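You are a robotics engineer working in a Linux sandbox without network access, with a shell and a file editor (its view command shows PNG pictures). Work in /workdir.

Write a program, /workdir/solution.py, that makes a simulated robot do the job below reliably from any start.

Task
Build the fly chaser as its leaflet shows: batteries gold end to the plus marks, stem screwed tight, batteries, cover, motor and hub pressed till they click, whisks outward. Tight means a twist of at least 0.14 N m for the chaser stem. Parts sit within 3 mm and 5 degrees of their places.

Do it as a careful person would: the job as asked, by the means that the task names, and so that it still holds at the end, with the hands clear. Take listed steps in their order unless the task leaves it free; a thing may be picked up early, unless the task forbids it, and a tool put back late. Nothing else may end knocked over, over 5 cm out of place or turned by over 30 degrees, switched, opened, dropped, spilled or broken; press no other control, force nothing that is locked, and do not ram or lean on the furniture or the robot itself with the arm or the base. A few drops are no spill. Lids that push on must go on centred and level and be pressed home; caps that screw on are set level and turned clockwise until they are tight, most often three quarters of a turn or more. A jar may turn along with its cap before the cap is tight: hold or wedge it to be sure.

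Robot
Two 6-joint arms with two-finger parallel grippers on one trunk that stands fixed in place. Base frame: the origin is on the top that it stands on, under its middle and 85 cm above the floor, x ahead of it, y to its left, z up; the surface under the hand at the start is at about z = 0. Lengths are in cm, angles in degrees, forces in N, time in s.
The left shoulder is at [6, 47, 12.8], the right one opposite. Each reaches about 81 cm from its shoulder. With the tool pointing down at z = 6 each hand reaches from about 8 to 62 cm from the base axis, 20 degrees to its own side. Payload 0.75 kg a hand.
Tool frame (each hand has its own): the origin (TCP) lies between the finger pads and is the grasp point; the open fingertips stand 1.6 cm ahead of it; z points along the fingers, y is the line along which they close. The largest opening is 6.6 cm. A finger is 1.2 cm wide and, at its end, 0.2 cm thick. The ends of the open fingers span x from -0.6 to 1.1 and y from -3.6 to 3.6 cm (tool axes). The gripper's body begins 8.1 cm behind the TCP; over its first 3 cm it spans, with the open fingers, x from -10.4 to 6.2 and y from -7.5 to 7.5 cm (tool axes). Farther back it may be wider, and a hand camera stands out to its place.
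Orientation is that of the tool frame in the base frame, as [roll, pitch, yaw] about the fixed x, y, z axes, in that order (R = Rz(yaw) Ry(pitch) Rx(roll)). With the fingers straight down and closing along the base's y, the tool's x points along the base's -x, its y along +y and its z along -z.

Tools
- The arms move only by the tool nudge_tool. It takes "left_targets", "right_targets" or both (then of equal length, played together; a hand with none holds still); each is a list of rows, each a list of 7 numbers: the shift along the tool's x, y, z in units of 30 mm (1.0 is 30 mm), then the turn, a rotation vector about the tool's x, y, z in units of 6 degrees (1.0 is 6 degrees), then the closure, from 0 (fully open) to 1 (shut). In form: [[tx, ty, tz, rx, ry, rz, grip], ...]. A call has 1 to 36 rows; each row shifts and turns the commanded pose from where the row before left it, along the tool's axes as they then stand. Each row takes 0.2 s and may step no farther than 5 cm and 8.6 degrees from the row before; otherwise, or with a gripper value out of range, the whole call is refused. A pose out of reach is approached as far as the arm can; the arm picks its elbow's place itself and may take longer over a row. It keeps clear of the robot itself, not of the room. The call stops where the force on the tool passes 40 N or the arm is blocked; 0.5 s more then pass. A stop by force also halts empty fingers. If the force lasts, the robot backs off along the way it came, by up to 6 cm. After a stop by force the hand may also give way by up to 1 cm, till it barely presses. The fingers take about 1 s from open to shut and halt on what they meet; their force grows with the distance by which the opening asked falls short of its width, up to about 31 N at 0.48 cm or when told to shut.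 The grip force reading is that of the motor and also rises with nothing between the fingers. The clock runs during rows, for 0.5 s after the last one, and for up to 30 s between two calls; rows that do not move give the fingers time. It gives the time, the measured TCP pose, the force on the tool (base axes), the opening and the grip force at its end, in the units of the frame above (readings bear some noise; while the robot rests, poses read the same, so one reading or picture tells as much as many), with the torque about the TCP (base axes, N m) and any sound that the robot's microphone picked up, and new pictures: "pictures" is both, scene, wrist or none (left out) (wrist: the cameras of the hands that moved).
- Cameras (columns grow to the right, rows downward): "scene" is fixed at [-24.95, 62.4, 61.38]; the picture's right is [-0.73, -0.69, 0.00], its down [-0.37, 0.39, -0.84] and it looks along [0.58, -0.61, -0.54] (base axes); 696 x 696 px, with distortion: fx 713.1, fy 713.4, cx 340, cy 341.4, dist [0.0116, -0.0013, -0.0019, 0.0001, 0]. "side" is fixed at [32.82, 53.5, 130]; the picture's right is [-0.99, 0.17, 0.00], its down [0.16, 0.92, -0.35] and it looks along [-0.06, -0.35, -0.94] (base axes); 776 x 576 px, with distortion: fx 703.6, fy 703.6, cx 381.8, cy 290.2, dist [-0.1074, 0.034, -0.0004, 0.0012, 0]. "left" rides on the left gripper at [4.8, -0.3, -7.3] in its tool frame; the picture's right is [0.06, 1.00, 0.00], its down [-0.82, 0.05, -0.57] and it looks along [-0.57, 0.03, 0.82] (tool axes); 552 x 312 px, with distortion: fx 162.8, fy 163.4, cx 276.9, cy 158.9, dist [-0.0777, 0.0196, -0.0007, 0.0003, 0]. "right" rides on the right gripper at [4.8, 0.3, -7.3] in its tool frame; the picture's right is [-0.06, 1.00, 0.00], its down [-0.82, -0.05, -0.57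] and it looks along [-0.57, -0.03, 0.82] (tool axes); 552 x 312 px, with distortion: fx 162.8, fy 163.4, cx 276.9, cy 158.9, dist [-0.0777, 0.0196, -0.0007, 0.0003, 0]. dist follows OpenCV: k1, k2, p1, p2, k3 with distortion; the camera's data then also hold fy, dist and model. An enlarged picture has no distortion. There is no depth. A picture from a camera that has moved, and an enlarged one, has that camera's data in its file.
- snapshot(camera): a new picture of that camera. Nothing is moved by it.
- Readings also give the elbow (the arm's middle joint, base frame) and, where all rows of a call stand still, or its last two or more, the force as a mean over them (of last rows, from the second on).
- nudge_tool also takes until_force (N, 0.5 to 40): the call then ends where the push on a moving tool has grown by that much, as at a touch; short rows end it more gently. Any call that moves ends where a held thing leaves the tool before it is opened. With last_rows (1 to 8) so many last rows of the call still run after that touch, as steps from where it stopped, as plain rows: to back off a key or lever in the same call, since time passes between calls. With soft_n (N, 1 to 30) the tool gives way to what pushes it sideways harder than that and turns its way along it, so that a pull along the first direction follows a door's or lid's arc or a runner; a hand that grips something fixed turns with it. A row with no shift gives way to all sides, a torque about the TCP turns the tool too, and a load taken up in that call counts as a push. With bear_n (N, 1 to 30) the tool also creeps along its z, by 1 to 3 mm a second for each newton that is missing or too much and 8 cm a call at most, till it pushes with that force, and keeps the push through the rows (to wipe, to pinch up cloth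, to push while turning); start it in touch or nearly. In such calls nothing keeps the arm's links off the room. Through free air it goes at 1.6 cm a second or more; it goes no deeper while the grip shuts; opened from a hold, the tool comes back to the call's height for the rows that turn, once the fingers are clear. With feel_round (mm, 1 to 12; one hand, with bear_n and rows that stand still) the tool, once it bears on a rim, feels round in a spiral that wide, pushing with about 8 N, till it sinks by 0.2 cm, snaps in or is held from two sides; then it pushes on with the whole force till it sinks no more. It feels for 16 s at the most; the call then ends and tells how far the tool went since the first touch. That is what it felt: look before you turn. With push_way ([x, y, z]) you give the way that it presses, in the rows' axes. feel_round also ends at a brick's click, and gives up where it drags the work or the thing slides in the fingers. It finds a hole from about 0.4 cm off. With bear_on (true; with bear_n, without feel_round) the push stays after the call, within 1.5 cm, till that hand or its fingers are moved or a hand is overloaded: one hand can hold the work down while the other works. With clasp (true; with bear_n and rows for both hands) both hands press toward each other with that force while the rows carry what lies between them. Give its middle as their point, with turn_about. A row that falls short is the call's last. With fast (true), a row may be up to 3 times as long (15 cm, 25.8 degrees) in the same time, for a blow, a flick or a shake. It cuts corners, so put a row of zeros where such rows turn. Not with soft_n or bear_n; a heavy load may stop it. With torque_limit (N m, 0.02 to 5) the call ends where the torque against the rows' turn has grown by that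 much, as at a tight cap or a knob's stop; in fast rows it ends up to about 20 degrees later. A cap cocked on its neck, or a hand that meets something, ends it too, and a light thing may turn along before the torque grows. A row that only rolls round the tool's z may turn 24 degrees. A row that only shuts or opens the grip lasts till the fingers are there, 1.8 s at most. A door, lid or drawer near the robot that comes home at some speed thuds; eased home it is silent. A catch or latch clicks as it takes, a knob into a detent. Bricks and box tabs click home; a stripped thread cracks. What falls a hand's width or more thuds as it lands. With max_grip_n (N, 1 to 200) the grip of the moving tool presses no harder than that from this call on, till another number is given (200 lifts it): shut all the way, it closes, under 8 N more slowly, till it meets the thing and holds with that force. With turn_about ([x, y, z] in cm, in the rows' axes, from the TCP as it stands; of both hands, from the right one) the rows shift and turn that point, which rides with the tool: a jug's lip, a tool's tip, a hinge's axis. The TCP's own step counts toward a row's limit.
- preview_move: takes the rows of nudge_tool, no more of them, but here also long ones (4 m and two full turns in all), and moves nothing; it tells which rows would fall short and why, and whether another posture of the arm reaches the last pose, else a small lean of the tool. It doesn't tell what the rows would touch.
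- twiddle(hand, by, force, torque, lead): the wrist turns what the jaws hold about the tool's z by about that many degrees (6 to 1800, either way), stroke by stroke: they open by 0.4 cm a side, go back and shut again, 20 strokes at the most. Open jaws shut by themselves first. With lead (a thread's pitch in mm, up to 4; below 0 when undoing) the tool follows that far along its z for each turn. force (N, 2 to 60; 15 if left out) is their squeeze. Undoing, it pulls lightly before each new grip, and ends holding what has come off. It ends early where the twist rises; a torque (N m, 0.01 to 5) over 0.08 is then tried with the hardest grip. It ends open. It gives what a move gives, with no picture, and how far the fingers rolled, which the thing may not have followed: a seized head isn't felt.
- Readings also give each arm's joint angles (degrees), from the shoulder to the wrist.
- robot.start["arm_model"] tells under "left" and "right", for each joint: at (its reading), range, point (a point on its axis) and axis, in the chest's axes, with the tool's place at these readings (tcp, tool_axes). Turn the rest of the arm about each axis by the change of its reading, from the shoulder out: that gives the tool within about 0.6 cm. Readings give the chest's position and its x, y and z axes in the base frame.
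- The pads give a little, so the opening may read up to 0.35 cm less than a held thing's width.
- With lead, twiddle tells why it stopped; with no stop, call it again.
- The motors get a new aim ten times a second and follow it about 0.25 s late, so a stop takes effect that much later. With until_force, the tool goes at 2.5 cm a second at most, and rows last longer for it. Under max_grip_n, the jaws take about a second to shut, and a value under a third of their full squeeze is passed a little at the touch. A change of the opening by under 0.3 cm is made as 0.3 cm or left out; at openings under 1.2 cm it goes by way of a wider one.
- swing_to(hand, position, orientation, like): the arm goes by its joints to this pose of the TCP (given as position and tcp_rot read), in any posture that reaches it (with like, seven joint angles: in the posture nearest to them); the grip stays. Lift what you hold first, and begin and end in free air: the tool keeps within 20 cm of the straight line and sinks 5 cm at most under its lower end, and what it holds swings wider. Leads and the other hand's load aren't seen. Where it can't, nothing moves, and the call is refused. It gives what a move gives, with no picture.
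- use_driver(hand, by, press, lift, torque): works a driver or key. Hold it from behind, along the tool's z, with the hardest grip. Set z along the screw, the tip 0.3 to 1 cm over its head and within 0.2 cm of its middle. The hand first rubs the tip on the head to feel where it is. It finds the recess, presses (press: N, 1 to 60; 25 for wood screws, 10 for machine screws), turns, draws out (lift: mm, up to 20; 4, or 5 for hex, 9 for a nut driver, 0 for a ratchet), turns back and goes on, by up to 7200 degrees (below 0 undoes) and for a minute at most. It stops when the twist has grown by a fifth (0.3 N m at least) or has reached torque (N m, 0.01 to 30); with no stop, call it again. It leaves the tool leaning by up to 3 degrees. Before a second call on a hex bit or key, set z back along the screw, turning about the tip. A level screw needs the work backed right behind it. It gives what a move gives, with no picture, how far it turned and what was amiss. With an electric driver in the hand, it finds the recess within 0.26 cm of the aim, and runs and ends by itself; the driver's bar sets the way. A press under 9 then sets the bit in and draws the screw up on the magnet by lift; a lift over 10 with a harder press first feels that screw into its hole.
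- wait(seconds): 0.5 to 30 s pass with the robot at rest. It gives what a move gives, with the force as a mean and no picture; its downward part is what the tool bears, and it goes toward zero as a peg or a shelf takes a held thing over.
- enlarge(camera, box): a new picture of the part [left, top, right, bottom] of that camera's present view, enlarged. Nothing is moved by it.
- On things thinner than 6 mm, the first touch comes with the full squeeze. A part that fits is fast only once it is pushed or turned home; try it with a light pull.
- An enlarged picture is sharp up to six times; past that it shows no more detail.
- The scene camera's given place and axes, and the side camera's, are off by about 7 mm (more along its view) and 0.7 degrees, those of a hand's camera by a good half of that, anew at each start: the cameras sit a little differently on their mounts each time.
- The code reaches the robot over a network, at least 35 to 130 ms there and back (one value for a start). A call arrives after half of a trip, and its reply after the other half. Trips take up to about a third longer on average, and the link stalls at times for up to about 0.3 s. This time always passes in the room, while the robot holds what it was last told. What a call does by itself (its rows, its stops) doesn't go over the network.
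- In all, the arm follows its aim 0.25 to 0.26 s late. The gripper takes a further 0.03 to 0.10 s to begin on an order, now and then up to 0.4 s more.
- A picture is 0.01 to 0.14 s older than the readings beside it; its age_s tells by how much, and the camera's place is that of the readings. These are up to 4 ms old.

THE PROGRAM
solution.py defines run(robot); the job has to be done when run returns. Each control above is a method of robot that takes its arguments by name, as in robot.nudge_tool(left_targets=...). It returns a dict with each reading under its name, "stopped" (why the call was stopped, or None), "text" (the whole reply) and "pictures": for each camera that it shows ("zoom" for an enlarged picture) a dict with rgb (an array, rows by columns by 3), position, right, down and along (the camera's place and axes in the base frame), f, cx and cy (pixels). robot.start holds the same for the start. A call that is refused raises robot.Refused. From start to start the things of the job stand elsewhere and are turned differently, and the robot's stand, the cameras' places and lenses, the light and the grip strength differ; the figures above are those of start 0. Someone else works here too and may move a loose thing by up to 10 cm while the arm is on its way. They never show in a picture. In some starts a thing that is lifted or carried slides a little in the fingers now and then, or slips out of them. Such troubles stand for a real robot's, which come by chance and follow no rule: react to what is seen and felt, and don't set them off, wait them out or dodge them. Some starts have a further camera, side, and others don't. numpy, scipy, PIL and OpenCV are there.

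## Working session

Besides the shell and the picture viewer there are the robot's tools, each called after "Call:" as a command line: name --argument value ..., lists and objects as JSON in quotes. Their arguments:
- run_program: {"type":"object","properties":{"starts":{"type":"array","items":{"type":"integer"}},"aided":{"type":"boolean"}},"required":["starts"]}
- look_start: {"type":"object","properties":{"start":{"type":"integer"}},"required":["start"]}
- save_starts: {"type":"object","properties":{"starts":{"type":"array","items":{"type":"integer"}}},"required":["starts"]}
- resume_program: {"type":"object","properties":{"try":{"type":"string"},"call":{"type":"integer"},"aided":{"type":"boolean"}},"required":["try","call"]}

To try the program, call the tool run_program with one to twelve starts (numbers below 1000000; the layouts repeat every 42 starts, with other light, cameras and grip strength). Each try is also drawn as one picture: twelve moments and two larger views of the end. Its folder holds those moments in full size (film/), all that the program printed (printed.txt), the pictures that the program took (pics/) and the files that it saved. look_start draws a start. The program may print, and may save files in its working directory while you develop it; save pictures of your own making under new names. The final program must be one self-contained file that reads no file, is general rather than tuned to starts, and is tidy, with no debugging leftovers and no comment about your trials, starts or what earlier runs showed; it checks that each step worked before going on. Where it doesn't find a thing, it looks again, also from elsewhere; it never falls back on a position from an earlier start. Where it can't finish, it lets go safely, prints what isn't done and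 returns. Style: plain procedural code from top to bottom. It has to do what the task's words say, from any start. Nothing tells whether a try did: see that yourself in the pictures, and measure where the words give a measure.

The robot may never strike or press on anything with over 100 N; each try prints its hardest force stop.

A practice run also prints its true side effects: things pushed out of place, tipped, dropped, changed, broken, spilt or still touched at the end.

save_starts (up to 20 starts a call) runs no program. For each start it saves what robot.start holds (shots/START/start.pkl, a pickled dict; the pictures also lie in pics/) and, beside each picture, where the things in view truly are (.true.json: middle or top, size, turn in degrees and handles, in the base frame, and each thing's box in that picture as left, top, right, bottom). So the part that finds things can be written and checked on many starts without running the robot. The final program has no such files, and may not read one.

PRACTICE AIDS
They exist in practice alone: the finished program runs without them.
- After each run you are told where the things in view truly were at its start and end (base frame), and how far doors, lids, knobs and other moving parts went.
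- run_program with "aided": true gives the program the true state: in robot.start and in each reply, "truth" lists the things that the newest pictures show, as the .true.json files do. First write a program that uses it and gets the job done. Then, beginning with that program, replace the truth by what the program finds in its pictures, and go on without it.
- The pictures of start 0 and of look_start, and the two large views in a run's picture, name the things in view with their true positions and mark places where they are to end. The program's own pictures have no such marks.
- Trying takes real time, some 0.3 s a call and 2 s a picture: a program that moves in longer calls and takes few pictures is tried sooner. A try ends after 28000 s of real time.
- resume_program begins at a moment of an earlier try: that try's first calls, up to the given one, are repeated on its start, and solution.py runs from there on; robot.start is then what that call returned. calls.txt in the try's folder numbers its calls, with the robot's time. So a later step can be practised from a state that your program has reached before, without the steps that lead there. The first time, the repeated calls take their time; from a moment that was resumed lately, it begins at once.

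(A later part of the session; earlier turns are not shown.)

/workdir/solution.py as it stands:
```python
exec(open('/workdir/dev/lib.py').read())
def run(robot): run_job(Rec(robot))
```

Call:
run_program --starts '[31,13]' --aided true

```text
start 31: the program ran to its end; ended at 1043 s after 947 calls; force stops 0; side effects: none; picture: runs/047_start31/film.png
truly, at the start (base frame, cm): fly chaser base middle [33.4, 6.6, 2.9], turned 139.0 degrees; pink fly whisk middle [32.2, 27.3, 2.4], turned -90.0 degrees; pink fly whisk middle [42.8, 25.4, 0.8], turned 106.0 degrees; chaser battery middle [24.5, 35.8, 1.5], turned 108.0 degrees; chaser battery middle [26.8, 25.7, 1.5], turned -4.0 degrees; battery cover middle [29.8, -8.2, 2.8], turned -117.0 degrees; chaser stem middle [37.7, -9.0, 7.5], turned 90.0 degrees; motor head middle [42.4, -20.5, 2.4], turned 131.0 degrees; red rotor hub middle [31.5, -21.2, 1.6], turned -19.0 degrees; market dial scale pan middle [58.5, 29.9, 20.3], slid to 0.0 (shut 0.0, open 1.6); small parts board middle [32.2, 6.0, 1.6], turned -90.0 degrees; fly chaser leaflet middle [58.0, -4.2, 13.3], turned -91.0 degrees; market dial scale middle [58.2, 30.0, 8.5], turned -96.0 degrees; label printer print button middle [51.0, 44.5, 7.8], slid to -0.0 (shut 0.0, open 0.2); cookie can lid middle [26.5, 43.5, 0.2], turned 90.0 degrees; order card middle [28.0, -32.0, 0.0], turned -90.0 degrees
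truly, at the end (base frame, cm): fly chaser base middle [33.1, 6.7, 2.9], turned 136.0 degrees; pink fly whisk middle [29.2, 18.7, 21.2], turned 93.0 degrees; pink fly whisk middle [30.2, 1.4, 21.6], turned -87.0 degrees; chaser battery middle [34.2, 3.5, 4.1], turned 136.0 degrees; chaser battery middle [36.4, 5.8, 4.1], turned 135.0 degrees; battery cover middle [35.3, 4.6, 5.0], turned -44.0 degrees; chaser stem middle [29.9, 9.9, 10.1], turned 113.0 degrees; motor head middle [29.8, 10.0, 18.3], turned -121.0 degrees; red rotor hub middle [29.8, 10.0, 20.7], turned 93.0 degrees; cookie can lid middle [26.5, 43.5, 0.2], turned 90.0 degrees; order card middle [28.0, -32.0, 0.0], turned -90.0 degrees; empty cookie can middle [27.0, 54.0, 5.0], turned 90.0 degrees; wafer rolls bag middle [31.9, -48.9, 1.3]; cookie can lid middle [27.0, 65.0, 10.2], turned 90.0 degrees; label printer print button middle [51.0, 44.5, 7.8], slid to -0.0 (shut 0.0, open 0.2); impulse bag sealer press arm middle [55.0, -41.4, 13.2], turned to -24.0 degrees (shut -24.0, open 0.0)
truly, parts that move: market dial scale pan slides from 0 (shut) to 16 (open) mm: 0 at the start, 0 to 0 on the way, 0 at the end; label printer print button slides from 0 (shut) to 2 (open) mm: -0 at the start, -0 to -0 on the way, -0 at the end; impulse bag sealer press arm turns from -24 (shut) to 0 (open) degrees: -24 at the start, -24 to -24 on the way, -24 at the end; label printer roll cover turns from 0 (shut) to 100 (open) degrees: -0 at the start, -0 to -0 on the way, -0 at the end; impulse bag sealer film dial turns from 0 (shut) to 90 (open) degrees: 0 at the start, 0 to 0 on the way, 0 at the end
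whisk: no free way for the left arm

start 13: the program ran to its end; ended at 1129 s after 1055 calls; force stops 0; side effects: none; picture: runs/047_start13/film.png
truly, at the start (base frame, cm): fly chaser base middle [31.3, 5.8, 2.9], turned 44.0 degrees; pink fly whisk middle [32.5, 22.9, 2.4], turned -54.0 degrees; pink fly whisk middle [44.4, 27.4, 0.8], turned -63.0 degrees; chaser battery middle [21.6, 30.1, 1.5], turned 128.0 degrees; chaser battery middle [23.9, 38.7, 1.2], turned -57.0 degrees; battery cover middle [23.1, -8.9, 2.8], turned 28.0 degrees; chaser stem middle [37.7, -9.0, 7.5], turned 90.0 degrees; motor head middle [46.4, -22.7, 1.9], turned -51.0 degrees; red rotor hub middle [32.2, -11.6, 1.6], turned -120.0 degrees; small parts board middle [32.2, 6.0, 1.6], turned -90.0 degrees; market dial scale pan middle [61.2, 28.4, 20.3], slid to 0.0 (shut 0.0, open 1.6); label printer print button middle [51.0, 44.5, 7.8], slid to -0.0 (shut 0.0, open 0.2); cookie can lid middle [26.6, 43.6, 0.2], turned 90.0 degrees; fly chaser leaflet middle [58.0, -4.5, 13.3], turned -90.0 degrees; market dial scale middle [60.9, 28.5, 8.5], turned -93.0 degrees; label printer roll cover middle [58.3, 47.0, 10.4], turned to -0.0 degrees (shut 0.0, open 100.0)
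truly, at the end (base frame, cm): fly chaser base middle [31.3, 5.9, 2.9], turned 45.0 degrees; pink fly whisk middle [43.1, 8.3, 21.6], turned -5.0 degrees; pink fly whisk middle [25.8, 9.9, 21.3], turned 175.0 degrees; chaser battery middle [30.3, 2.6, 4.1], turned 45.0 degrees; chaser battery middle [28.0, 4.9, 4.1], turned 45.0 degrees; battery cover middle [29.1, 3.8, 5.0], turned 46.0 degrees; chaser stem middle [34.5, 9.1, 10.1], turned 97.0 degrees; motor head middle [34.5, 9.1, 18.3], turned -1.0 degrees; red rotor hub middle [34.4, 9.1, 20.7], turned 175.0 degrees; cookie can lid middle [26.5, 43.5, 0.2], turned 90.0 degrees; order card middle [28.0, -32.0, 0.0], turned -90.0 degrees; empty cookie can middle [27.0, 54.0, 5.0], turned 90.0 degrees; wafer rolls bag middle [32.0, -48.9, 1.3]; cookie can lid middle [27.0, 65.0, 10.2], turned 90.0 degrees; label printer print button middle [51.0, 44.5, 7.8], slid to -0.0 (shut 0.0, open 0.2); impulse bag sealer press arm middle [55.0, -41.4, 13.2], turned to -24.0 degrees (shut -24.0, open 0.0)
truly, parts that move: market dial scale pan slides from 0 (shut) to 16 (open) mm: 0 at the start, 0 to 0 on the way, 0 at the end; label printer print button slides from 0 (shut) to 2 (open) mm: -0 at the start, -0 to -0 on the way, -0 at the end; label printer roll cover turns from 0 (shut) to 100 (open) degrees: -0 at the start, -0 to -0 on the way, -0 at the end; impulse bag sealer press arm turns from -24 (shut) to 0 (open) degrees: -24 at the start, -24 to -24 on the way, -24 at the end; impulse bag sealer film dial turns from 0 (shut) to 90 (open) degrees: 0 at the start, 0 to 0 on the way, 0 at the end
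```

View /workdir/runs/047_start31/film.png

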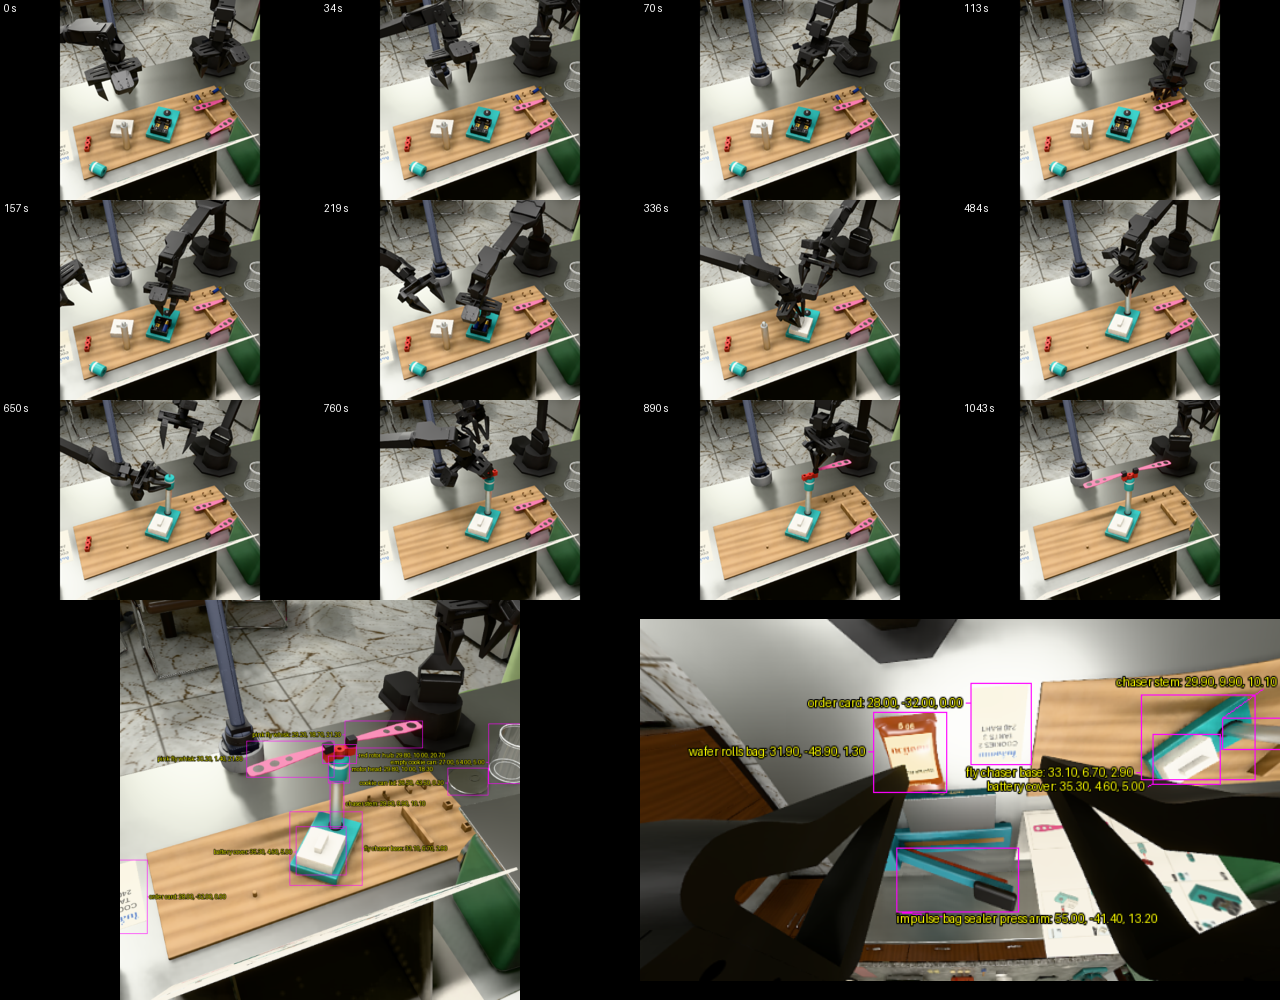

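```bash
cd /workdir; cut -c1-230 runs/047_start31/log.txt | grep -v ' creep \| push ' | head -150
```

```text
3 mount left 0.91 [ 0.21 -0.13 -0.55 -0.14  0.25 -0.59]
7 mount right 0.95 [-0.42 -0.55  0.39  0.11 -0.1   0.53]
103 cal 41 [ 1.  5.  1.  1.  2.  4.  3.  3.  4.  2.  3.  4.  4.  2.  2.  4.  2.  4.  4.  4.  4.  2.  7.  5.  2. 10.  2.  3.  8.  2.  6.  8. 23.  3.  4.  1.  9.  2.  6. 12. 15.] [-1.03 -0.17  0.08  1.51 -0.49  2.88] [-0.52  0.11 -0
103 found whisk[33. 28.  3.]0.69 whisk[43. 26.  1.]0.86 battery[27. 26.  2.]0.70 battery[25. 36.  2.]0.80 motor[ 43. -20.   2.]0.71 hub[ 32. -21.   2.]0.75 cover[30. -8.  3.]0.71 stem[38. -9.  7.]0.56
110 battery  m0.75 d[0.4  0.15 0.15] yaw 0 tilt 4/11
110   by board 0.54 [-0.07  0.   -0.12  0.   -0.01 -0.  ]
110   by whisk 0.63 [ 0.09  0.01  0.03  0.61 -0.41 -0.04]
110 misfit [20.43 -8.45 -2.6 ] 143.55
110 plan left direct 7.46 [0.05 0.25 1.19] [-0.22 -0.11 -0.97] 1.44 1.8 
115 hover 0.74 123 [ 0.1  -0.01  0.13  0.28  0.2  -0.4 ]
122 shut 1.29 32.7
125 held 0.68 [ 0.05 -0.01 -0.01  0.95 -0.16 -0.33]
125 carry left direct 1.27
128 held 0.62 [ 0.01  0.   -0.    1.84 -0.04 -0.36]
131 cmp 0.6 0.89 held [-0.04  0.01  0.06 -0.23 -0.36  0.25] on [-0.04 -0.01  0.09  0.05 -0.32 -0.11]
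138 cmp 0.73 0.83 held [ 0.02 -0.01 -0.03 -0.09  0.53 -0.24] on [ 0.01 -0.02  0.04 -0.22 -0.06  0.  ]
142 cmp 0.78 0.83 held [-0.    0.    0.01 -0.29 -0.2   0.12] on [ 0.01  0.03 -0.02 -0.08  0.12  0.04]
154 cmp 0.66 0.81 held [-0.01 -0.01  0.02 -0.21 -0.41 -0.  ] on [-0.01 -0.03 -0.02  0.16 -0.04 -0.18]
154 misfit [-0.    0.14  0.64] 0.7
165 nudge_tool {'heard': 'snap'}
178 battery  m0.68 d[ 10.5  -19.55   2.76] yaw 144 tilt 18/11
178   by base 0.77 [ 0.04  0.04 -0.01  0.16 -0.28  0.13]
178 misfit [-0.01  0.04  0.04] 1.55
178 HOME battery [([24.5, 35.8, 1.5], 108.0, 11), ([36.8, 5.9, 4.1], 139.0, 16)]
186 battery  m0.82 d[0.23 0.11 0.16] yaw 1 tilt 7/11
186   by board 0.77 [-0.06 -0.14  0.06  0.   -0.    0.02]
186 misfit [ 28.85 -17.69  -2.66] 30.7
186 plan left direct 10.54 [-0.2   0.    1.08] [-0.12 -0.05 -0.99] 1.44 1.8 
191 hover 0.67 128 [ 0.01  0.07  0.14 -0.5   0.75  0.43]
195 shut 1.29 33.1
198 held 0.58 [ 0.04  0.01 -0.05 -2.16  2.23 -0.42]
198 carry left direct 0.91
202 held 0.57 [ 0.01 -0.    0.02  0.81  0.01  0.13]
205 cmp 0.59 0.71 held [ 0.   -0.   -0.01  0.    0.13 -0.13] on [ 0.21 -0.23  0.07 -0.26  0.23  0.06]
212 cmp 0.66 0.76 held [-0.02 -0.01  0.02  0.1   0.05  0.18] on [-0.2   0.16 -0.02 -0.68 -0.09 -0.06]
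216 cmp 0.7 0.75 held [ 0.01 -0.01 -0.01  0.58 -0.03  0.12] on [-0.04  0.   -0.01  0.09 -0.01 -0.1 ]
234 cmp 0.6 0.71 held [-0.02 -0.    0.03 -0.53 -0.26 -0.06] on [-0.01  0.02 -0.02  0.13  0.13  0.15]
234 misfit [ 0.06 -0.04  0.61] 0.92
242 nudge_tool {'heard': 'snap'}
255 battery  m0.58 d[  8.47 -22.01   2.67] yaw 144 tilt 5/11
255   by board 0.96 [ 0.03  0.   -0.04 -0.   -0.   -0.  ]
255   by battery 0.65 [ 0.08 -0.   -0.09  1.08  1.03 -0.39]
255   by base 0.72 [ 0.04 -0.13 -0.09 -0.9  -1.    0.45]
255 misfit [ 0.03 -0.01  0.04] 0.35
255 HOME battery [([34.7, 3.5, 4.1], 139.0, 10), ([36.8, 5.9, 4.1], 139.0, 16)]
265 cover    m0.72 d[0.61 0.25 0.06] yaw -179 tilt 0/0
265   by board 0.95 [ 0.02  0.17  0.19  0.   -0.    0.  ]
265   by stem 0.68 [ 0.05  0.01 -0.    0.    0.39 -0.06]
265 misfit [-3.77 13.61 -2.17] 75.91
265 plan right direct 7.91 [0.   0.23 4.32] [ 0.36 -0.18 -0.92] 4.02 1.8 
270 hover 0.76 136 [ 0.02 -0.01 -0.01 -0.64 -1.09  0.06]
275 shut 3.88 33.2
279 held 0.76 [ 0.01 -0.   -0.08  0.73  0.36  0.65]
279 carry right direct 0.55
284 held 0.78 [ 0.    0.   -0.01  0.31 -0.04 -0.04]
287 cmp 0.76 0.8 held [ 0.   -0.   -0.01  0.05  0.   -0.  ] on [-0.05  0.06  0.03  0.23  0.17  0.01]
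294 cmp 0.72 0.85 held [ 0.02 -0.    0.01 -0.06  1.37 -0.  ] on [-0.    0.02  0.06  0.03  0.07 -0.16]
299 cmp 0.77 0.86 held [ 0.   -0.   -0.01  0.03  0.02 -0.01] on [ 0.01 -0.03 -0.05  0.03 -0.02  0.05]
329 cmp 0.79 0.87 held [ 0.06 -0.01 -0.02  0.17  1.24 -0.22] on [-0.02 -0.01  0.02  0.03  0.08 -0.1 ]
329 misfit [-0.1  -0.08  2.2 ] 1.01
333 held 0.8 [-0.04  0.01  0.   -0.33 -1.72  0.01]
338 cmp 0.77 0.87 held [ 0.03 -0.   -0.    0.34  1.42 -0.02] on [-0.02 -0.04  0.01 -0.06 -0.02 -0.68]
352 cmp 0.81 0.91 held [-0.   -0.   -0.    0.15 -0.07 -0.  ] on [ 0.    0.01 -0.    0.03 -0.05 -0.17]
352 misfit [-0.01  0.01  1.45] 1.93
371 nudge_tool {'heard': 'snap'}
385 cover    m0.76 d[ 6.46 13.1   2.19] yaw -103 tilt 0/0
385   by board 0.94 [ 0.2   0.   -0.16  0.    0.   -0.  ]
385   by base 0.89 [ 0.03  0.03  0.04  0.61 -0.56  0.56]
385 misfit [-0.   -0.03 -0.07] 0.83
385 HOME cover [([35.7, 4.6, 5.0], -41.0, 0)]
394 stem     m0.52 d[ 0.63  0.38 -0.  ] yaw -92 tilt 0/0
394   by board 0.94 [-0.35  0.28  0.28 -0.   -0.    0.01]
394 misfit [-18.08   8.88  -2.55] 0.62
394 plan right direct 4.28 [-0.03 -0.02 10.57] [ 0.34  0.23 -0.91] 2.18 1.8 
399 hover 0.59 134 [-0.11 -0.11  0.14  0.04  0.09 -0.13]
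404 shut 2.05 32.7
408 held 0.65 [ 0.17  0.1  -0.1  -0.05  1.44  1.25]
408 carry right direct 0.91
413 held 0.62 [-0.01 -0.02 -0.01  0.06 -0.25 -0.03]
416 cmp 0.59 0.86 held [ 0.04  0.01  0.09  0.74  4.38 -0.43] on [ 0.01 -0.1   0.12 -0.34  1.9  -0.22]
422 cmp 0.68 0.86 held [-0.05 -0.   -0.16 -0.9  -4.34  0.18] on [ 0.01  0.04 -0.07  0.57 -0.16  0.04]
426 cmp 0.66 0.9 held [ 0.01  0.    0.01 -0.07  0.06 -0.18] on [-0.02 -0.    0.   -0.18  0.17  0.05]
443 cmp 0.63 0.89 held [ 0.04  0.01  0.01 -0.13  0.27 -0.07] on [ 0.   -0.01 -0.   -0.08 -0.    0.05]
443 misfit [-0.09  0.04  0.69] 0.4
455 stem     m0.62 d[-7.2  18.9   3.16] yaw -58 tilt 0/0
455   by board 0.94 [ 0.27 -0.02  0.02  0.01 -0.   -0.02]
455   by cover 0.7 [-0.09  0.16  0.13  0.48 -1.84 -0.08]
455 misfit [-0.09 -0.03  0.31] 0.72
461 hover 0.61 133 [ 0.04 -0.05  0.17 -0.36  0.02 -0.14]
474 twist 0.04 0.09 [30.26  9.84 14.29] [0.1, -3.5, 1.5] -105.5
481 twist 0.06 0.12 [30.32  9.91 14.24] [1.4, -3.1, 0.6] -105.5
488 twist 0.01 0.12 [30.29  9.93 14.25] [-2.0, 0.6, 0.5] -105.5
495 twist 0.07 0.12 [30.26  9.95 14.23] [-2.0, 0.7, -0.1] -105.5
502 twist -0.01 0.12 [30.29  9.97 14.22] [0.7, -5.6, 1.4] -105.5
509 twist 0.03 0.12 [30.28  9.99 14.19] [1.1, -4.6, 0.8] -105.5
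515 nudge_tool {'stopped': 'stopped in row 31 (left hand): the torque grew by the amount asked; the commanded pose is '}
516 twist 0.09 0.12 [30.34 10.01 14.16] [-0.6, -2.0, 0.8] -72.4
517 twist 0.31 0.12 [30.34 10.02 14.16] [-4.7, 5.8, 0.4] -73.9
528 stem     m0.55 d[-7.33 19.05  2.64] yaw -89 tilt 0/0
528   by board 0.97 [ 0.04 -0.06  0.01  0.    0.   -0.  ]
528   by cover 0.7 [-0.35 -0.21 -0.12 -0.17  0.03 -2.89]
528   by base 0.7 [ 0.    0.02  0.09 -0.1  -0.99 -0.09]
528 misfit [-0.05 -0.03 -0.11] 1.33
528 HOME stem [([29.8, 9.9, 10.1], 113.0, 0)]
538 motor    m0.82 d[0.64 0.49 0.07] yaw 90 tilt 90/90
538   by board 0.97 [-0.21 -0.07 -0.02  0.    0.    0.  ]
538 misfit [-30.28  10.07 -13.02] 88.1
538 plan right direct 7.96 [-0.18  0.55  2.1 ] [ 0.08 -0.11 -0.99] 3.4 1.8 
543 hover 0.86 117 [-0.01 -0.02  0.08 -1.1  -0.41  0.26]
547 shut 3.23 33.2
550 held 0.8 [ 0.06 -0.01 -0.04  0.23  1.   -0.14]
550 carry right direct 5.44
554 held 0.87 [ 0.01 -0.01 -0.12  1.28  0.17  0.22]
557 cmp 0.85 0.59 held [ 0.01  0.   -0.02  0.36  0.03 -0.08] on [-0.01 -0.1   0.07 -0.82  1.38 -0.01]
563 cmp 0.87 0.62 held [-0.01  0.01 -0.01  0.23 -0.28 -0.13] on [ 0.09  0.06 -0.08  0.16 -0.12  0.18]
567 cmp 0.84 0.61 held [ 0.01  0.   -0.    0.23  0.08 -0.1 ] on [-0.03  0.05  0.    0.05 -0.03  0.02]
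583 cmp 0.84 0.62 held [-0.01 -0.01 -0.01  0.24 -0.35  0.12] on [0.02 0.03 0.03 0.03 0.01 0.02]
583 misfit [0.   0.   0.91] 1.67
603 motor    m0.72 d[-11.98  30.57  16.42] yaw -164 tilt 1/90
603   by stem 0.61 [ 0.01  0.08  0.06 -0.02 -0.31 -0.09]
603 misfit [-0.05  0.    0.36] 1.65
608 hover 0.66 104 [ 0.04 -0.07  0.19  0.45  1.43 -0.05]
626 nudge_tool {'heard': 'snap'}
635 motor    m0.71 d[-12.16  30.64  15.83] yaw 9 tilt 3/90
635   by stem 0.55 [-0.02 -0.1  -0.03 -0.57  0.66  0.08]
635 misfit [-0.03  0.15 -0.2 ] 3.3
635 HOME motor [([29.7, 10.0, 18.3], -121.0, 3)]
635 hub seats [ 1.13  0.98  1.78  2.52  3.19  9.67 10.57  3.85  3.53  3.07  2.47  1.76]
643 hub      m0.75 d[0.66 0.38 0.03] yaw 0 tilt 0/0
643   by board 0.95 [-0.    0.   -0.03 -0.    0.05  0.05]
643 misfit [-24.68  17.63 -20.2 ] 3.4
643 plan right direct 8.61 [-0.87  0.    1.71] [ 0.55 -0.19 -0.81] 1.79 1.8 
649 hover 0.84 96 [ 0.1  -0.03  0.1  -0.63 -1.86  0.04]
653 shut 1.67 32.9
656 held 0.81 [ 0.02 -0.03 -0.23 -2.28 -3.1   5.08]
656 carry right direct 10.96
662 held 0.81 [-0.    0.02  0.02 -0.65  0.09 -0.46]
665 cmp 0.88 0.65 held [ 0.   -0.    0.    0.06  0.15  0.08] on [ 0.12  0.13  0.06  0.02  0.32 -0.14]
672 cmp 0.87 0.85 held [-0.    0.   -0.   -0.12 -0.06 -0.05] on [ 0.1   0.04  0.27  0.39 -1.49 -1.13]
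676 cmp 0.86 0.86 held [ 0.    0.    0.01 -0.01  0.06  0.  ] on [ 0.01  0.02 -0.03  0.12 -0.03  0.05]
684 cmp 0.83 0.86 held [-0.   -0.01  0.    0.19 -0.09  0.2 ] on [ 0.02 -0.03 -0.02 -0.11  0.08  0.03]
684 misfit [0.02 0.1  0.76] 0.84
699 hub      m0.84 d[-1.39 31.49 19.31] yaw 113 tilt 3/0
699   by motor 0.69 [-0.24 -0.09 -0.27  0.02  0.68 -0.13]
699 misfit [-0.   -0.02  0.23] 0.84
704 hover 0.88 81 [ 0.05 -0.06  0.21  0.18  0.16 -0.1 ]
715 nudge_tool {'heard': 'snap'}
728 hub      m0.84 d[-1.29 31.43 19.2 ] yaw 113 tilt 3/0
728   by stem 0.55 [ 0.01 -0.1   0.05  0.02  0.28  0.03]
728   by motor 0.73 [-0.06  0.08 -0.01 -0.11  0.95 -0.19]
```

```bash
cd /workdir; cut -c1-200 runs/047_start31/log.txt | grep -v ' creep \| push \| cmp \| by ' | awk '$1>=728'; ls -l --time-style=full-iso runs/047_start*/ck_* | awk '{print $7,$9}' | cut -c1-8,19- | grep 'home\|stock'; nproc
```

```text
728 hub      m0.84 d[-1.29 31.43 19.2 ] yaw 113 tilt 3/0
728 misfit [-0.01  0.01  0.07] 0.28
728 HOME hub [([29.7, 10.1, 20.7], 93.0, 3)]
735 whisk    m0.85 d[0.37 0.39 0.07] yaw 0 tilt 1/0
735 misfit [ 22.54  -3.32 -18.53] 176.02
735 plan left direct 2.33 [0.02 0.   1.91] [ 0.01  0.21 -0.98] 1.4 1.8 
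740 hover 0.93 73 [ 0.01 -0.11  0.05  0.26  0.68 -0.06]
746 shut 1.29 33.0
750 held 0.96 [-0.03 -0.01 -0.01  0.66 -0.23 -0.82]
750 carry left direct 1.31
756 held 0.87 [-0.04  0.   -0.03 -0.11 -7.27  0.36]
781 misfit [ 0.09 -0.01  0.53] 1.12
796 whisk    m0.80 d[-2.65 -8.34 18.78] yaw -176 tilt 5/0
796 misfit [ 0.13 -0.02  0.06] 3.14
801 hover 0.83 47 [ 0.04 -0.1   0.18  0.07  0.37  0.09]
821 whisk    m0.78 d[-2.63 -8.29 18.66] yaw -176 tilt 5/0
821 misfit [0.08 0.   0.03] 2.58
821 HOME whisk [([29.2, 18.8, 21.0], 93.0, 6), ([42.8, 25.4, 0.8], 105.0, 5)]
829 whisk    m0.82 d[0.3  0.29 0.14] yaw -0 tilt 5/5
829 misfit [-10.9   14.74 -20.21] 167.98
829 plan left direct 7.54 [-0.64  0.    1.81] [-0.08  0.31 -0.95] 1.4 1.8 
837 hover 0.94 100 [ 0.07 -0.01  0.1  -0.03 -0.24  0.17]
843 shut 1.29 32.6
847 held 0.88 [-0.01 -0.01 -0.26  0.68 -0.95 -0.32]
847 carry left direct 2.14
847 TROUBLE no free way for the left arm
862 chaser 0.72 [ 0.07  0.05  0.09 -0.19  0.11  0.31]
864 held 0.83 [-0.12  0.    0.04 -0.36 -6.35  0.22]
864 carry left direct 3.17
871 held 0.89 [-0.07  0.03  0.18 -0.73  1.64 -0.45]
895 misfit [0.06 0.02 0.54] 0.58
909 whisk    m0.72 d[ -1.2  -25.68  19.37] yaw 4 tilt 1/0
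909 misfit [0.11 0.06 0.03] 2.64
914 hover 0.83 48 [-0.05  0.12  0.14 -0.43  0.64  0.27]
943 whisk    m0.82 d[ -1.41 -25.73  19.26] yaw 4 tilt 2/0
943 misfit [ 0.1  -0.02  0.03] 2.44
943 HOME whisk [([29.2, 18.7, 21.2], 93.0, 4), ([30.2, 1.4, 21.6], -87.0, 2)]
00:02:29 runs/047_start13/ck_0103_stock.pkl
00:04:26 runs/047_start13/ck_0205_battery_home.pkl
00:06:14 runs/047_start13/ck_0280_battery_home.pkl
00:09:59 runs/047_start13/ck_0444_cover_home.pkl
00:15:55 runs/047_start13/ck_0628_stem_home.pkl
00:18:45 runs/047_start13/ck_0736_motor_home.pkl
00:20:58 runs/047_start13/ck_0837_hub_home.pkl
00:23:39 runs/047_start13/ck_0960_whisk_home.pkl
00:25:41 runs/047_start13/ck_1051_whisk_home.pkl
00:02:23 runs/047_start31/ck_0103_stock.pkl
00:04:00 runs/047_start31/ck_0178_battery_home.pkl
00:05:40 runs/047_start31/ck_0255_battery_home.pkl
00:08:42 runs/047_start31/ck_0385_cover_home.pkl
00:14:10 runs/047_start31/ck_0528_stem_home.pkl
00:17:01 runs/047_start31/ck_0635_motor_home.pkl
00:19:03 runs/047_start31/ck_0728_hub_home.pkl
00:21:13 runs/047_start31/ck_0821_whisk_home.pkl
00:23:57 runs/047_start31/ck_0943_whisk_home.pkl
2
```

```bash
cd /workdir; cat > dev/s.sh <<'EOF'
#!/bin/bash
# short summary of runs
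for d in "$@"; do echo "== $d"; cut -c1-150 $d/log.txt | grep 'TROUBLE\|HOME\| plan \| carry \|chaser\|found\|heard\|stopped\| lay \|meet' | sed 's/nudge_tool //'; done
EOF
chmod +x dev/s.sh; dev/s.sh runs/047_start13; grep misfit runs/047_start13/log.txt | cut -c1-60 | tr '\n' ';'
```

```text
== runs/047_start13
103 found whisk[32. 23.  2.]0.80 whisk[44. 27.  1.]0.82 battery[21. 30.  2.]0.66 battery[24. 39.  1.]0.75 motor[ 46. -23.   2.]0.80 hub[ 32. -12.   2.
110 plan left direct 8.12 [-0.44 -0.23  1.1 ] [-0.14  0.14 -0.98] 1.44 1.8 
127 carry left direct 1.32
192 {'heard': 'snap'}
205 HOME battery [([30.3, 2.5, 4.1], 44.0, 11), ([23.9, 38.7, 1.2], -57.0, 169)]
213 plan left direct 14.92 [0.44 0.23 1.1 ] [-0.24 -0.11 -0.96] 1.44 1.8 
227 carry left direct 1.64
263 {'heard': 'snap'}
280 HOME battery [([30.3, 2.5, 4.1], 44.0, 11), ([28.1, 4.8, 4.1], 45.0, 159)]
290 plan right direct 1.37 [0.2  0.   4.13] [ 0.   -0.02 -1.  ] 1.32 1.8 
303 carry right direct 1.24
431 {'heard': 'snap'}
444 HOME cover [([29.2, 3.6, 5.0], 45.0, 0)]
453 plan left direct 5.39 [-0.02  0.03 10.57] [ 0.23 -0.34 -0.91] 2.18 1.8 
475 carry left direct 0.76
615 {'stopped': 'stopped in row 32 (left hand): the torque grew by the amount asked; the commanded pose is '}
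628 HOME stem [([34.5, 9.1, 10.1], 97.0, 0)]
638 plan right direct 17.36 [0.35 1.07 1.4 ] [ 0.12 -0.41 -0.9 ] 3.4 1.8 
654 carry right direct 4.41
727 {'heard': 'snap'}
736 HOME motor [([34.6, 9.2, 18.3], -2.0, 3)]
746 plan left direct 9.47 [0.   0.28 1.97] [ 0.41 -0.24 -0.88] 5.4 1.2 
767 carry left direct 0.93
826 {'heard': 'snap'}
837 HOME hub [([34.5, 9.2, 20.7], 174.0, 1)]
845 plan left direct 6.19 [0.2  0.   1.78] [-0.02 -0.02 -1.  ] 1.4 1.8 
859 carry left direct 4.47
960 HOME whisk [([43.2, 8.5, 21.4], -5.0, 3), ([44.4, 27.4, 0.8], -63.0, 12)]
969 plan left direct 3.36 [-0.2   0.    1.78] [-0.08  0.19 -0.98] 1.4 1.8 
983 carry left direct 2.6
1051 HOME whisk [([43.1, 8.3, 21.6], -5.0, 2), ([25.8, 9.9, 21.3], 175.0, 4)]
110 misfit [12.98 25.89 -2.65] 83.51;167 misfit [-0.13 -0.28  0.67] 0.74;188 misfit [0.02 0.05 0.52] 0.54;205 misfit [0.03 0.02 0.08] 0.72;213 misfit [20.6  27.15 -3.04] 101.35;257 misfit [-0.05  0.07  0.68] 2.73;280 misfit [-0.01 -0.01  0.06] 1.56;290 misfit [-13.14  -4.75  -2.03] 16.79;348 misfit [0.03 0.01 1.8 ] 1.27;381 misfit [-0.09 -0.05  2.01] 1.07;405 misfit [-0.09  0.05  1.4 ] 0.97;444 misfit [ 0.06 -0.07 -0.2 ] 1.33;453 misfit [-10.22 -15.13  -2.77] 1.45;519 misfit [ 0.14 -0.07  1.34] 2.0;544 misfit [-0.06 -0.01  0.68] 0.72;556 misfit [ 0.01 -0.    0.48] 1.52;628 misfit [-0.04 -0.01  0.08] 0.84;638 misfit [-16.91 -30.52 -13.22] 98.01;688 misfit [-0.04 -0.01  0.95] 1.24;707 misfit [0.03 0.14 0.67] 2.14;736 misfit [ 0.03 -0.01  0.11] 2.52;746 misfit [  0.38  20.14 -19.97] 4.75;794 misfit [-0.01  0.06  0.58] 1.07;807 misfit [-0.   -0.06  0.26] 0.06;837 misfit [0.01 0.02 0.06] 0.11;845 misfit [ -9.9   18.97 -18.69] 48.28;892 misfit [0.07 0.01 0.63] 1.1;907 misfit [0.08 0.01 0.08] 3.63;933 misfit [0.05 0.03 0.06] 4.22;960 misfit [0.08 0.02 0.09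] 3.91;969 misfit [ -6.7  -25.16 -18.85] 121.21;1019 misfit [-0.03  0.22  1.17] 0.8;1037 misfit [ 0.12 -0.05  0.41] 3.78;1051 misfit [ 0.02 -0.01 -0.03] 2.12;
```

```bash
cd /workdir; cat dev/replay.py; (for i in $(seq 1 60); do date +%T; top -bn1 | sed -n '3p;8,14p' | cut -c1-90; sleep 60; done > /tmp/top.log 2>&1 &) ; echo started
```

```text
"""replay.py RUN [solution]: replays a run offline in /tmp/rp_startN with the present src; every refine is drawn"""
import sys,os,glob,shutil
d=glob.glob(f'/workdir/runs/{sys.argv[1]}*')[0];w='/tmp/rp_'+d.split('_')[-1];shutil.rmtree(w,ignore_errors=True);os.makedirs(w);os.chdir(w)
exec(open(sys.argv[2] if len(sys.argv)>2 else d+'/solution.py').read())
DRAW[0]=True
try:run(Replay(d))
except Diverged as e:print('diverged',e)
except Trouble as e:print('trouble',e)
started
```

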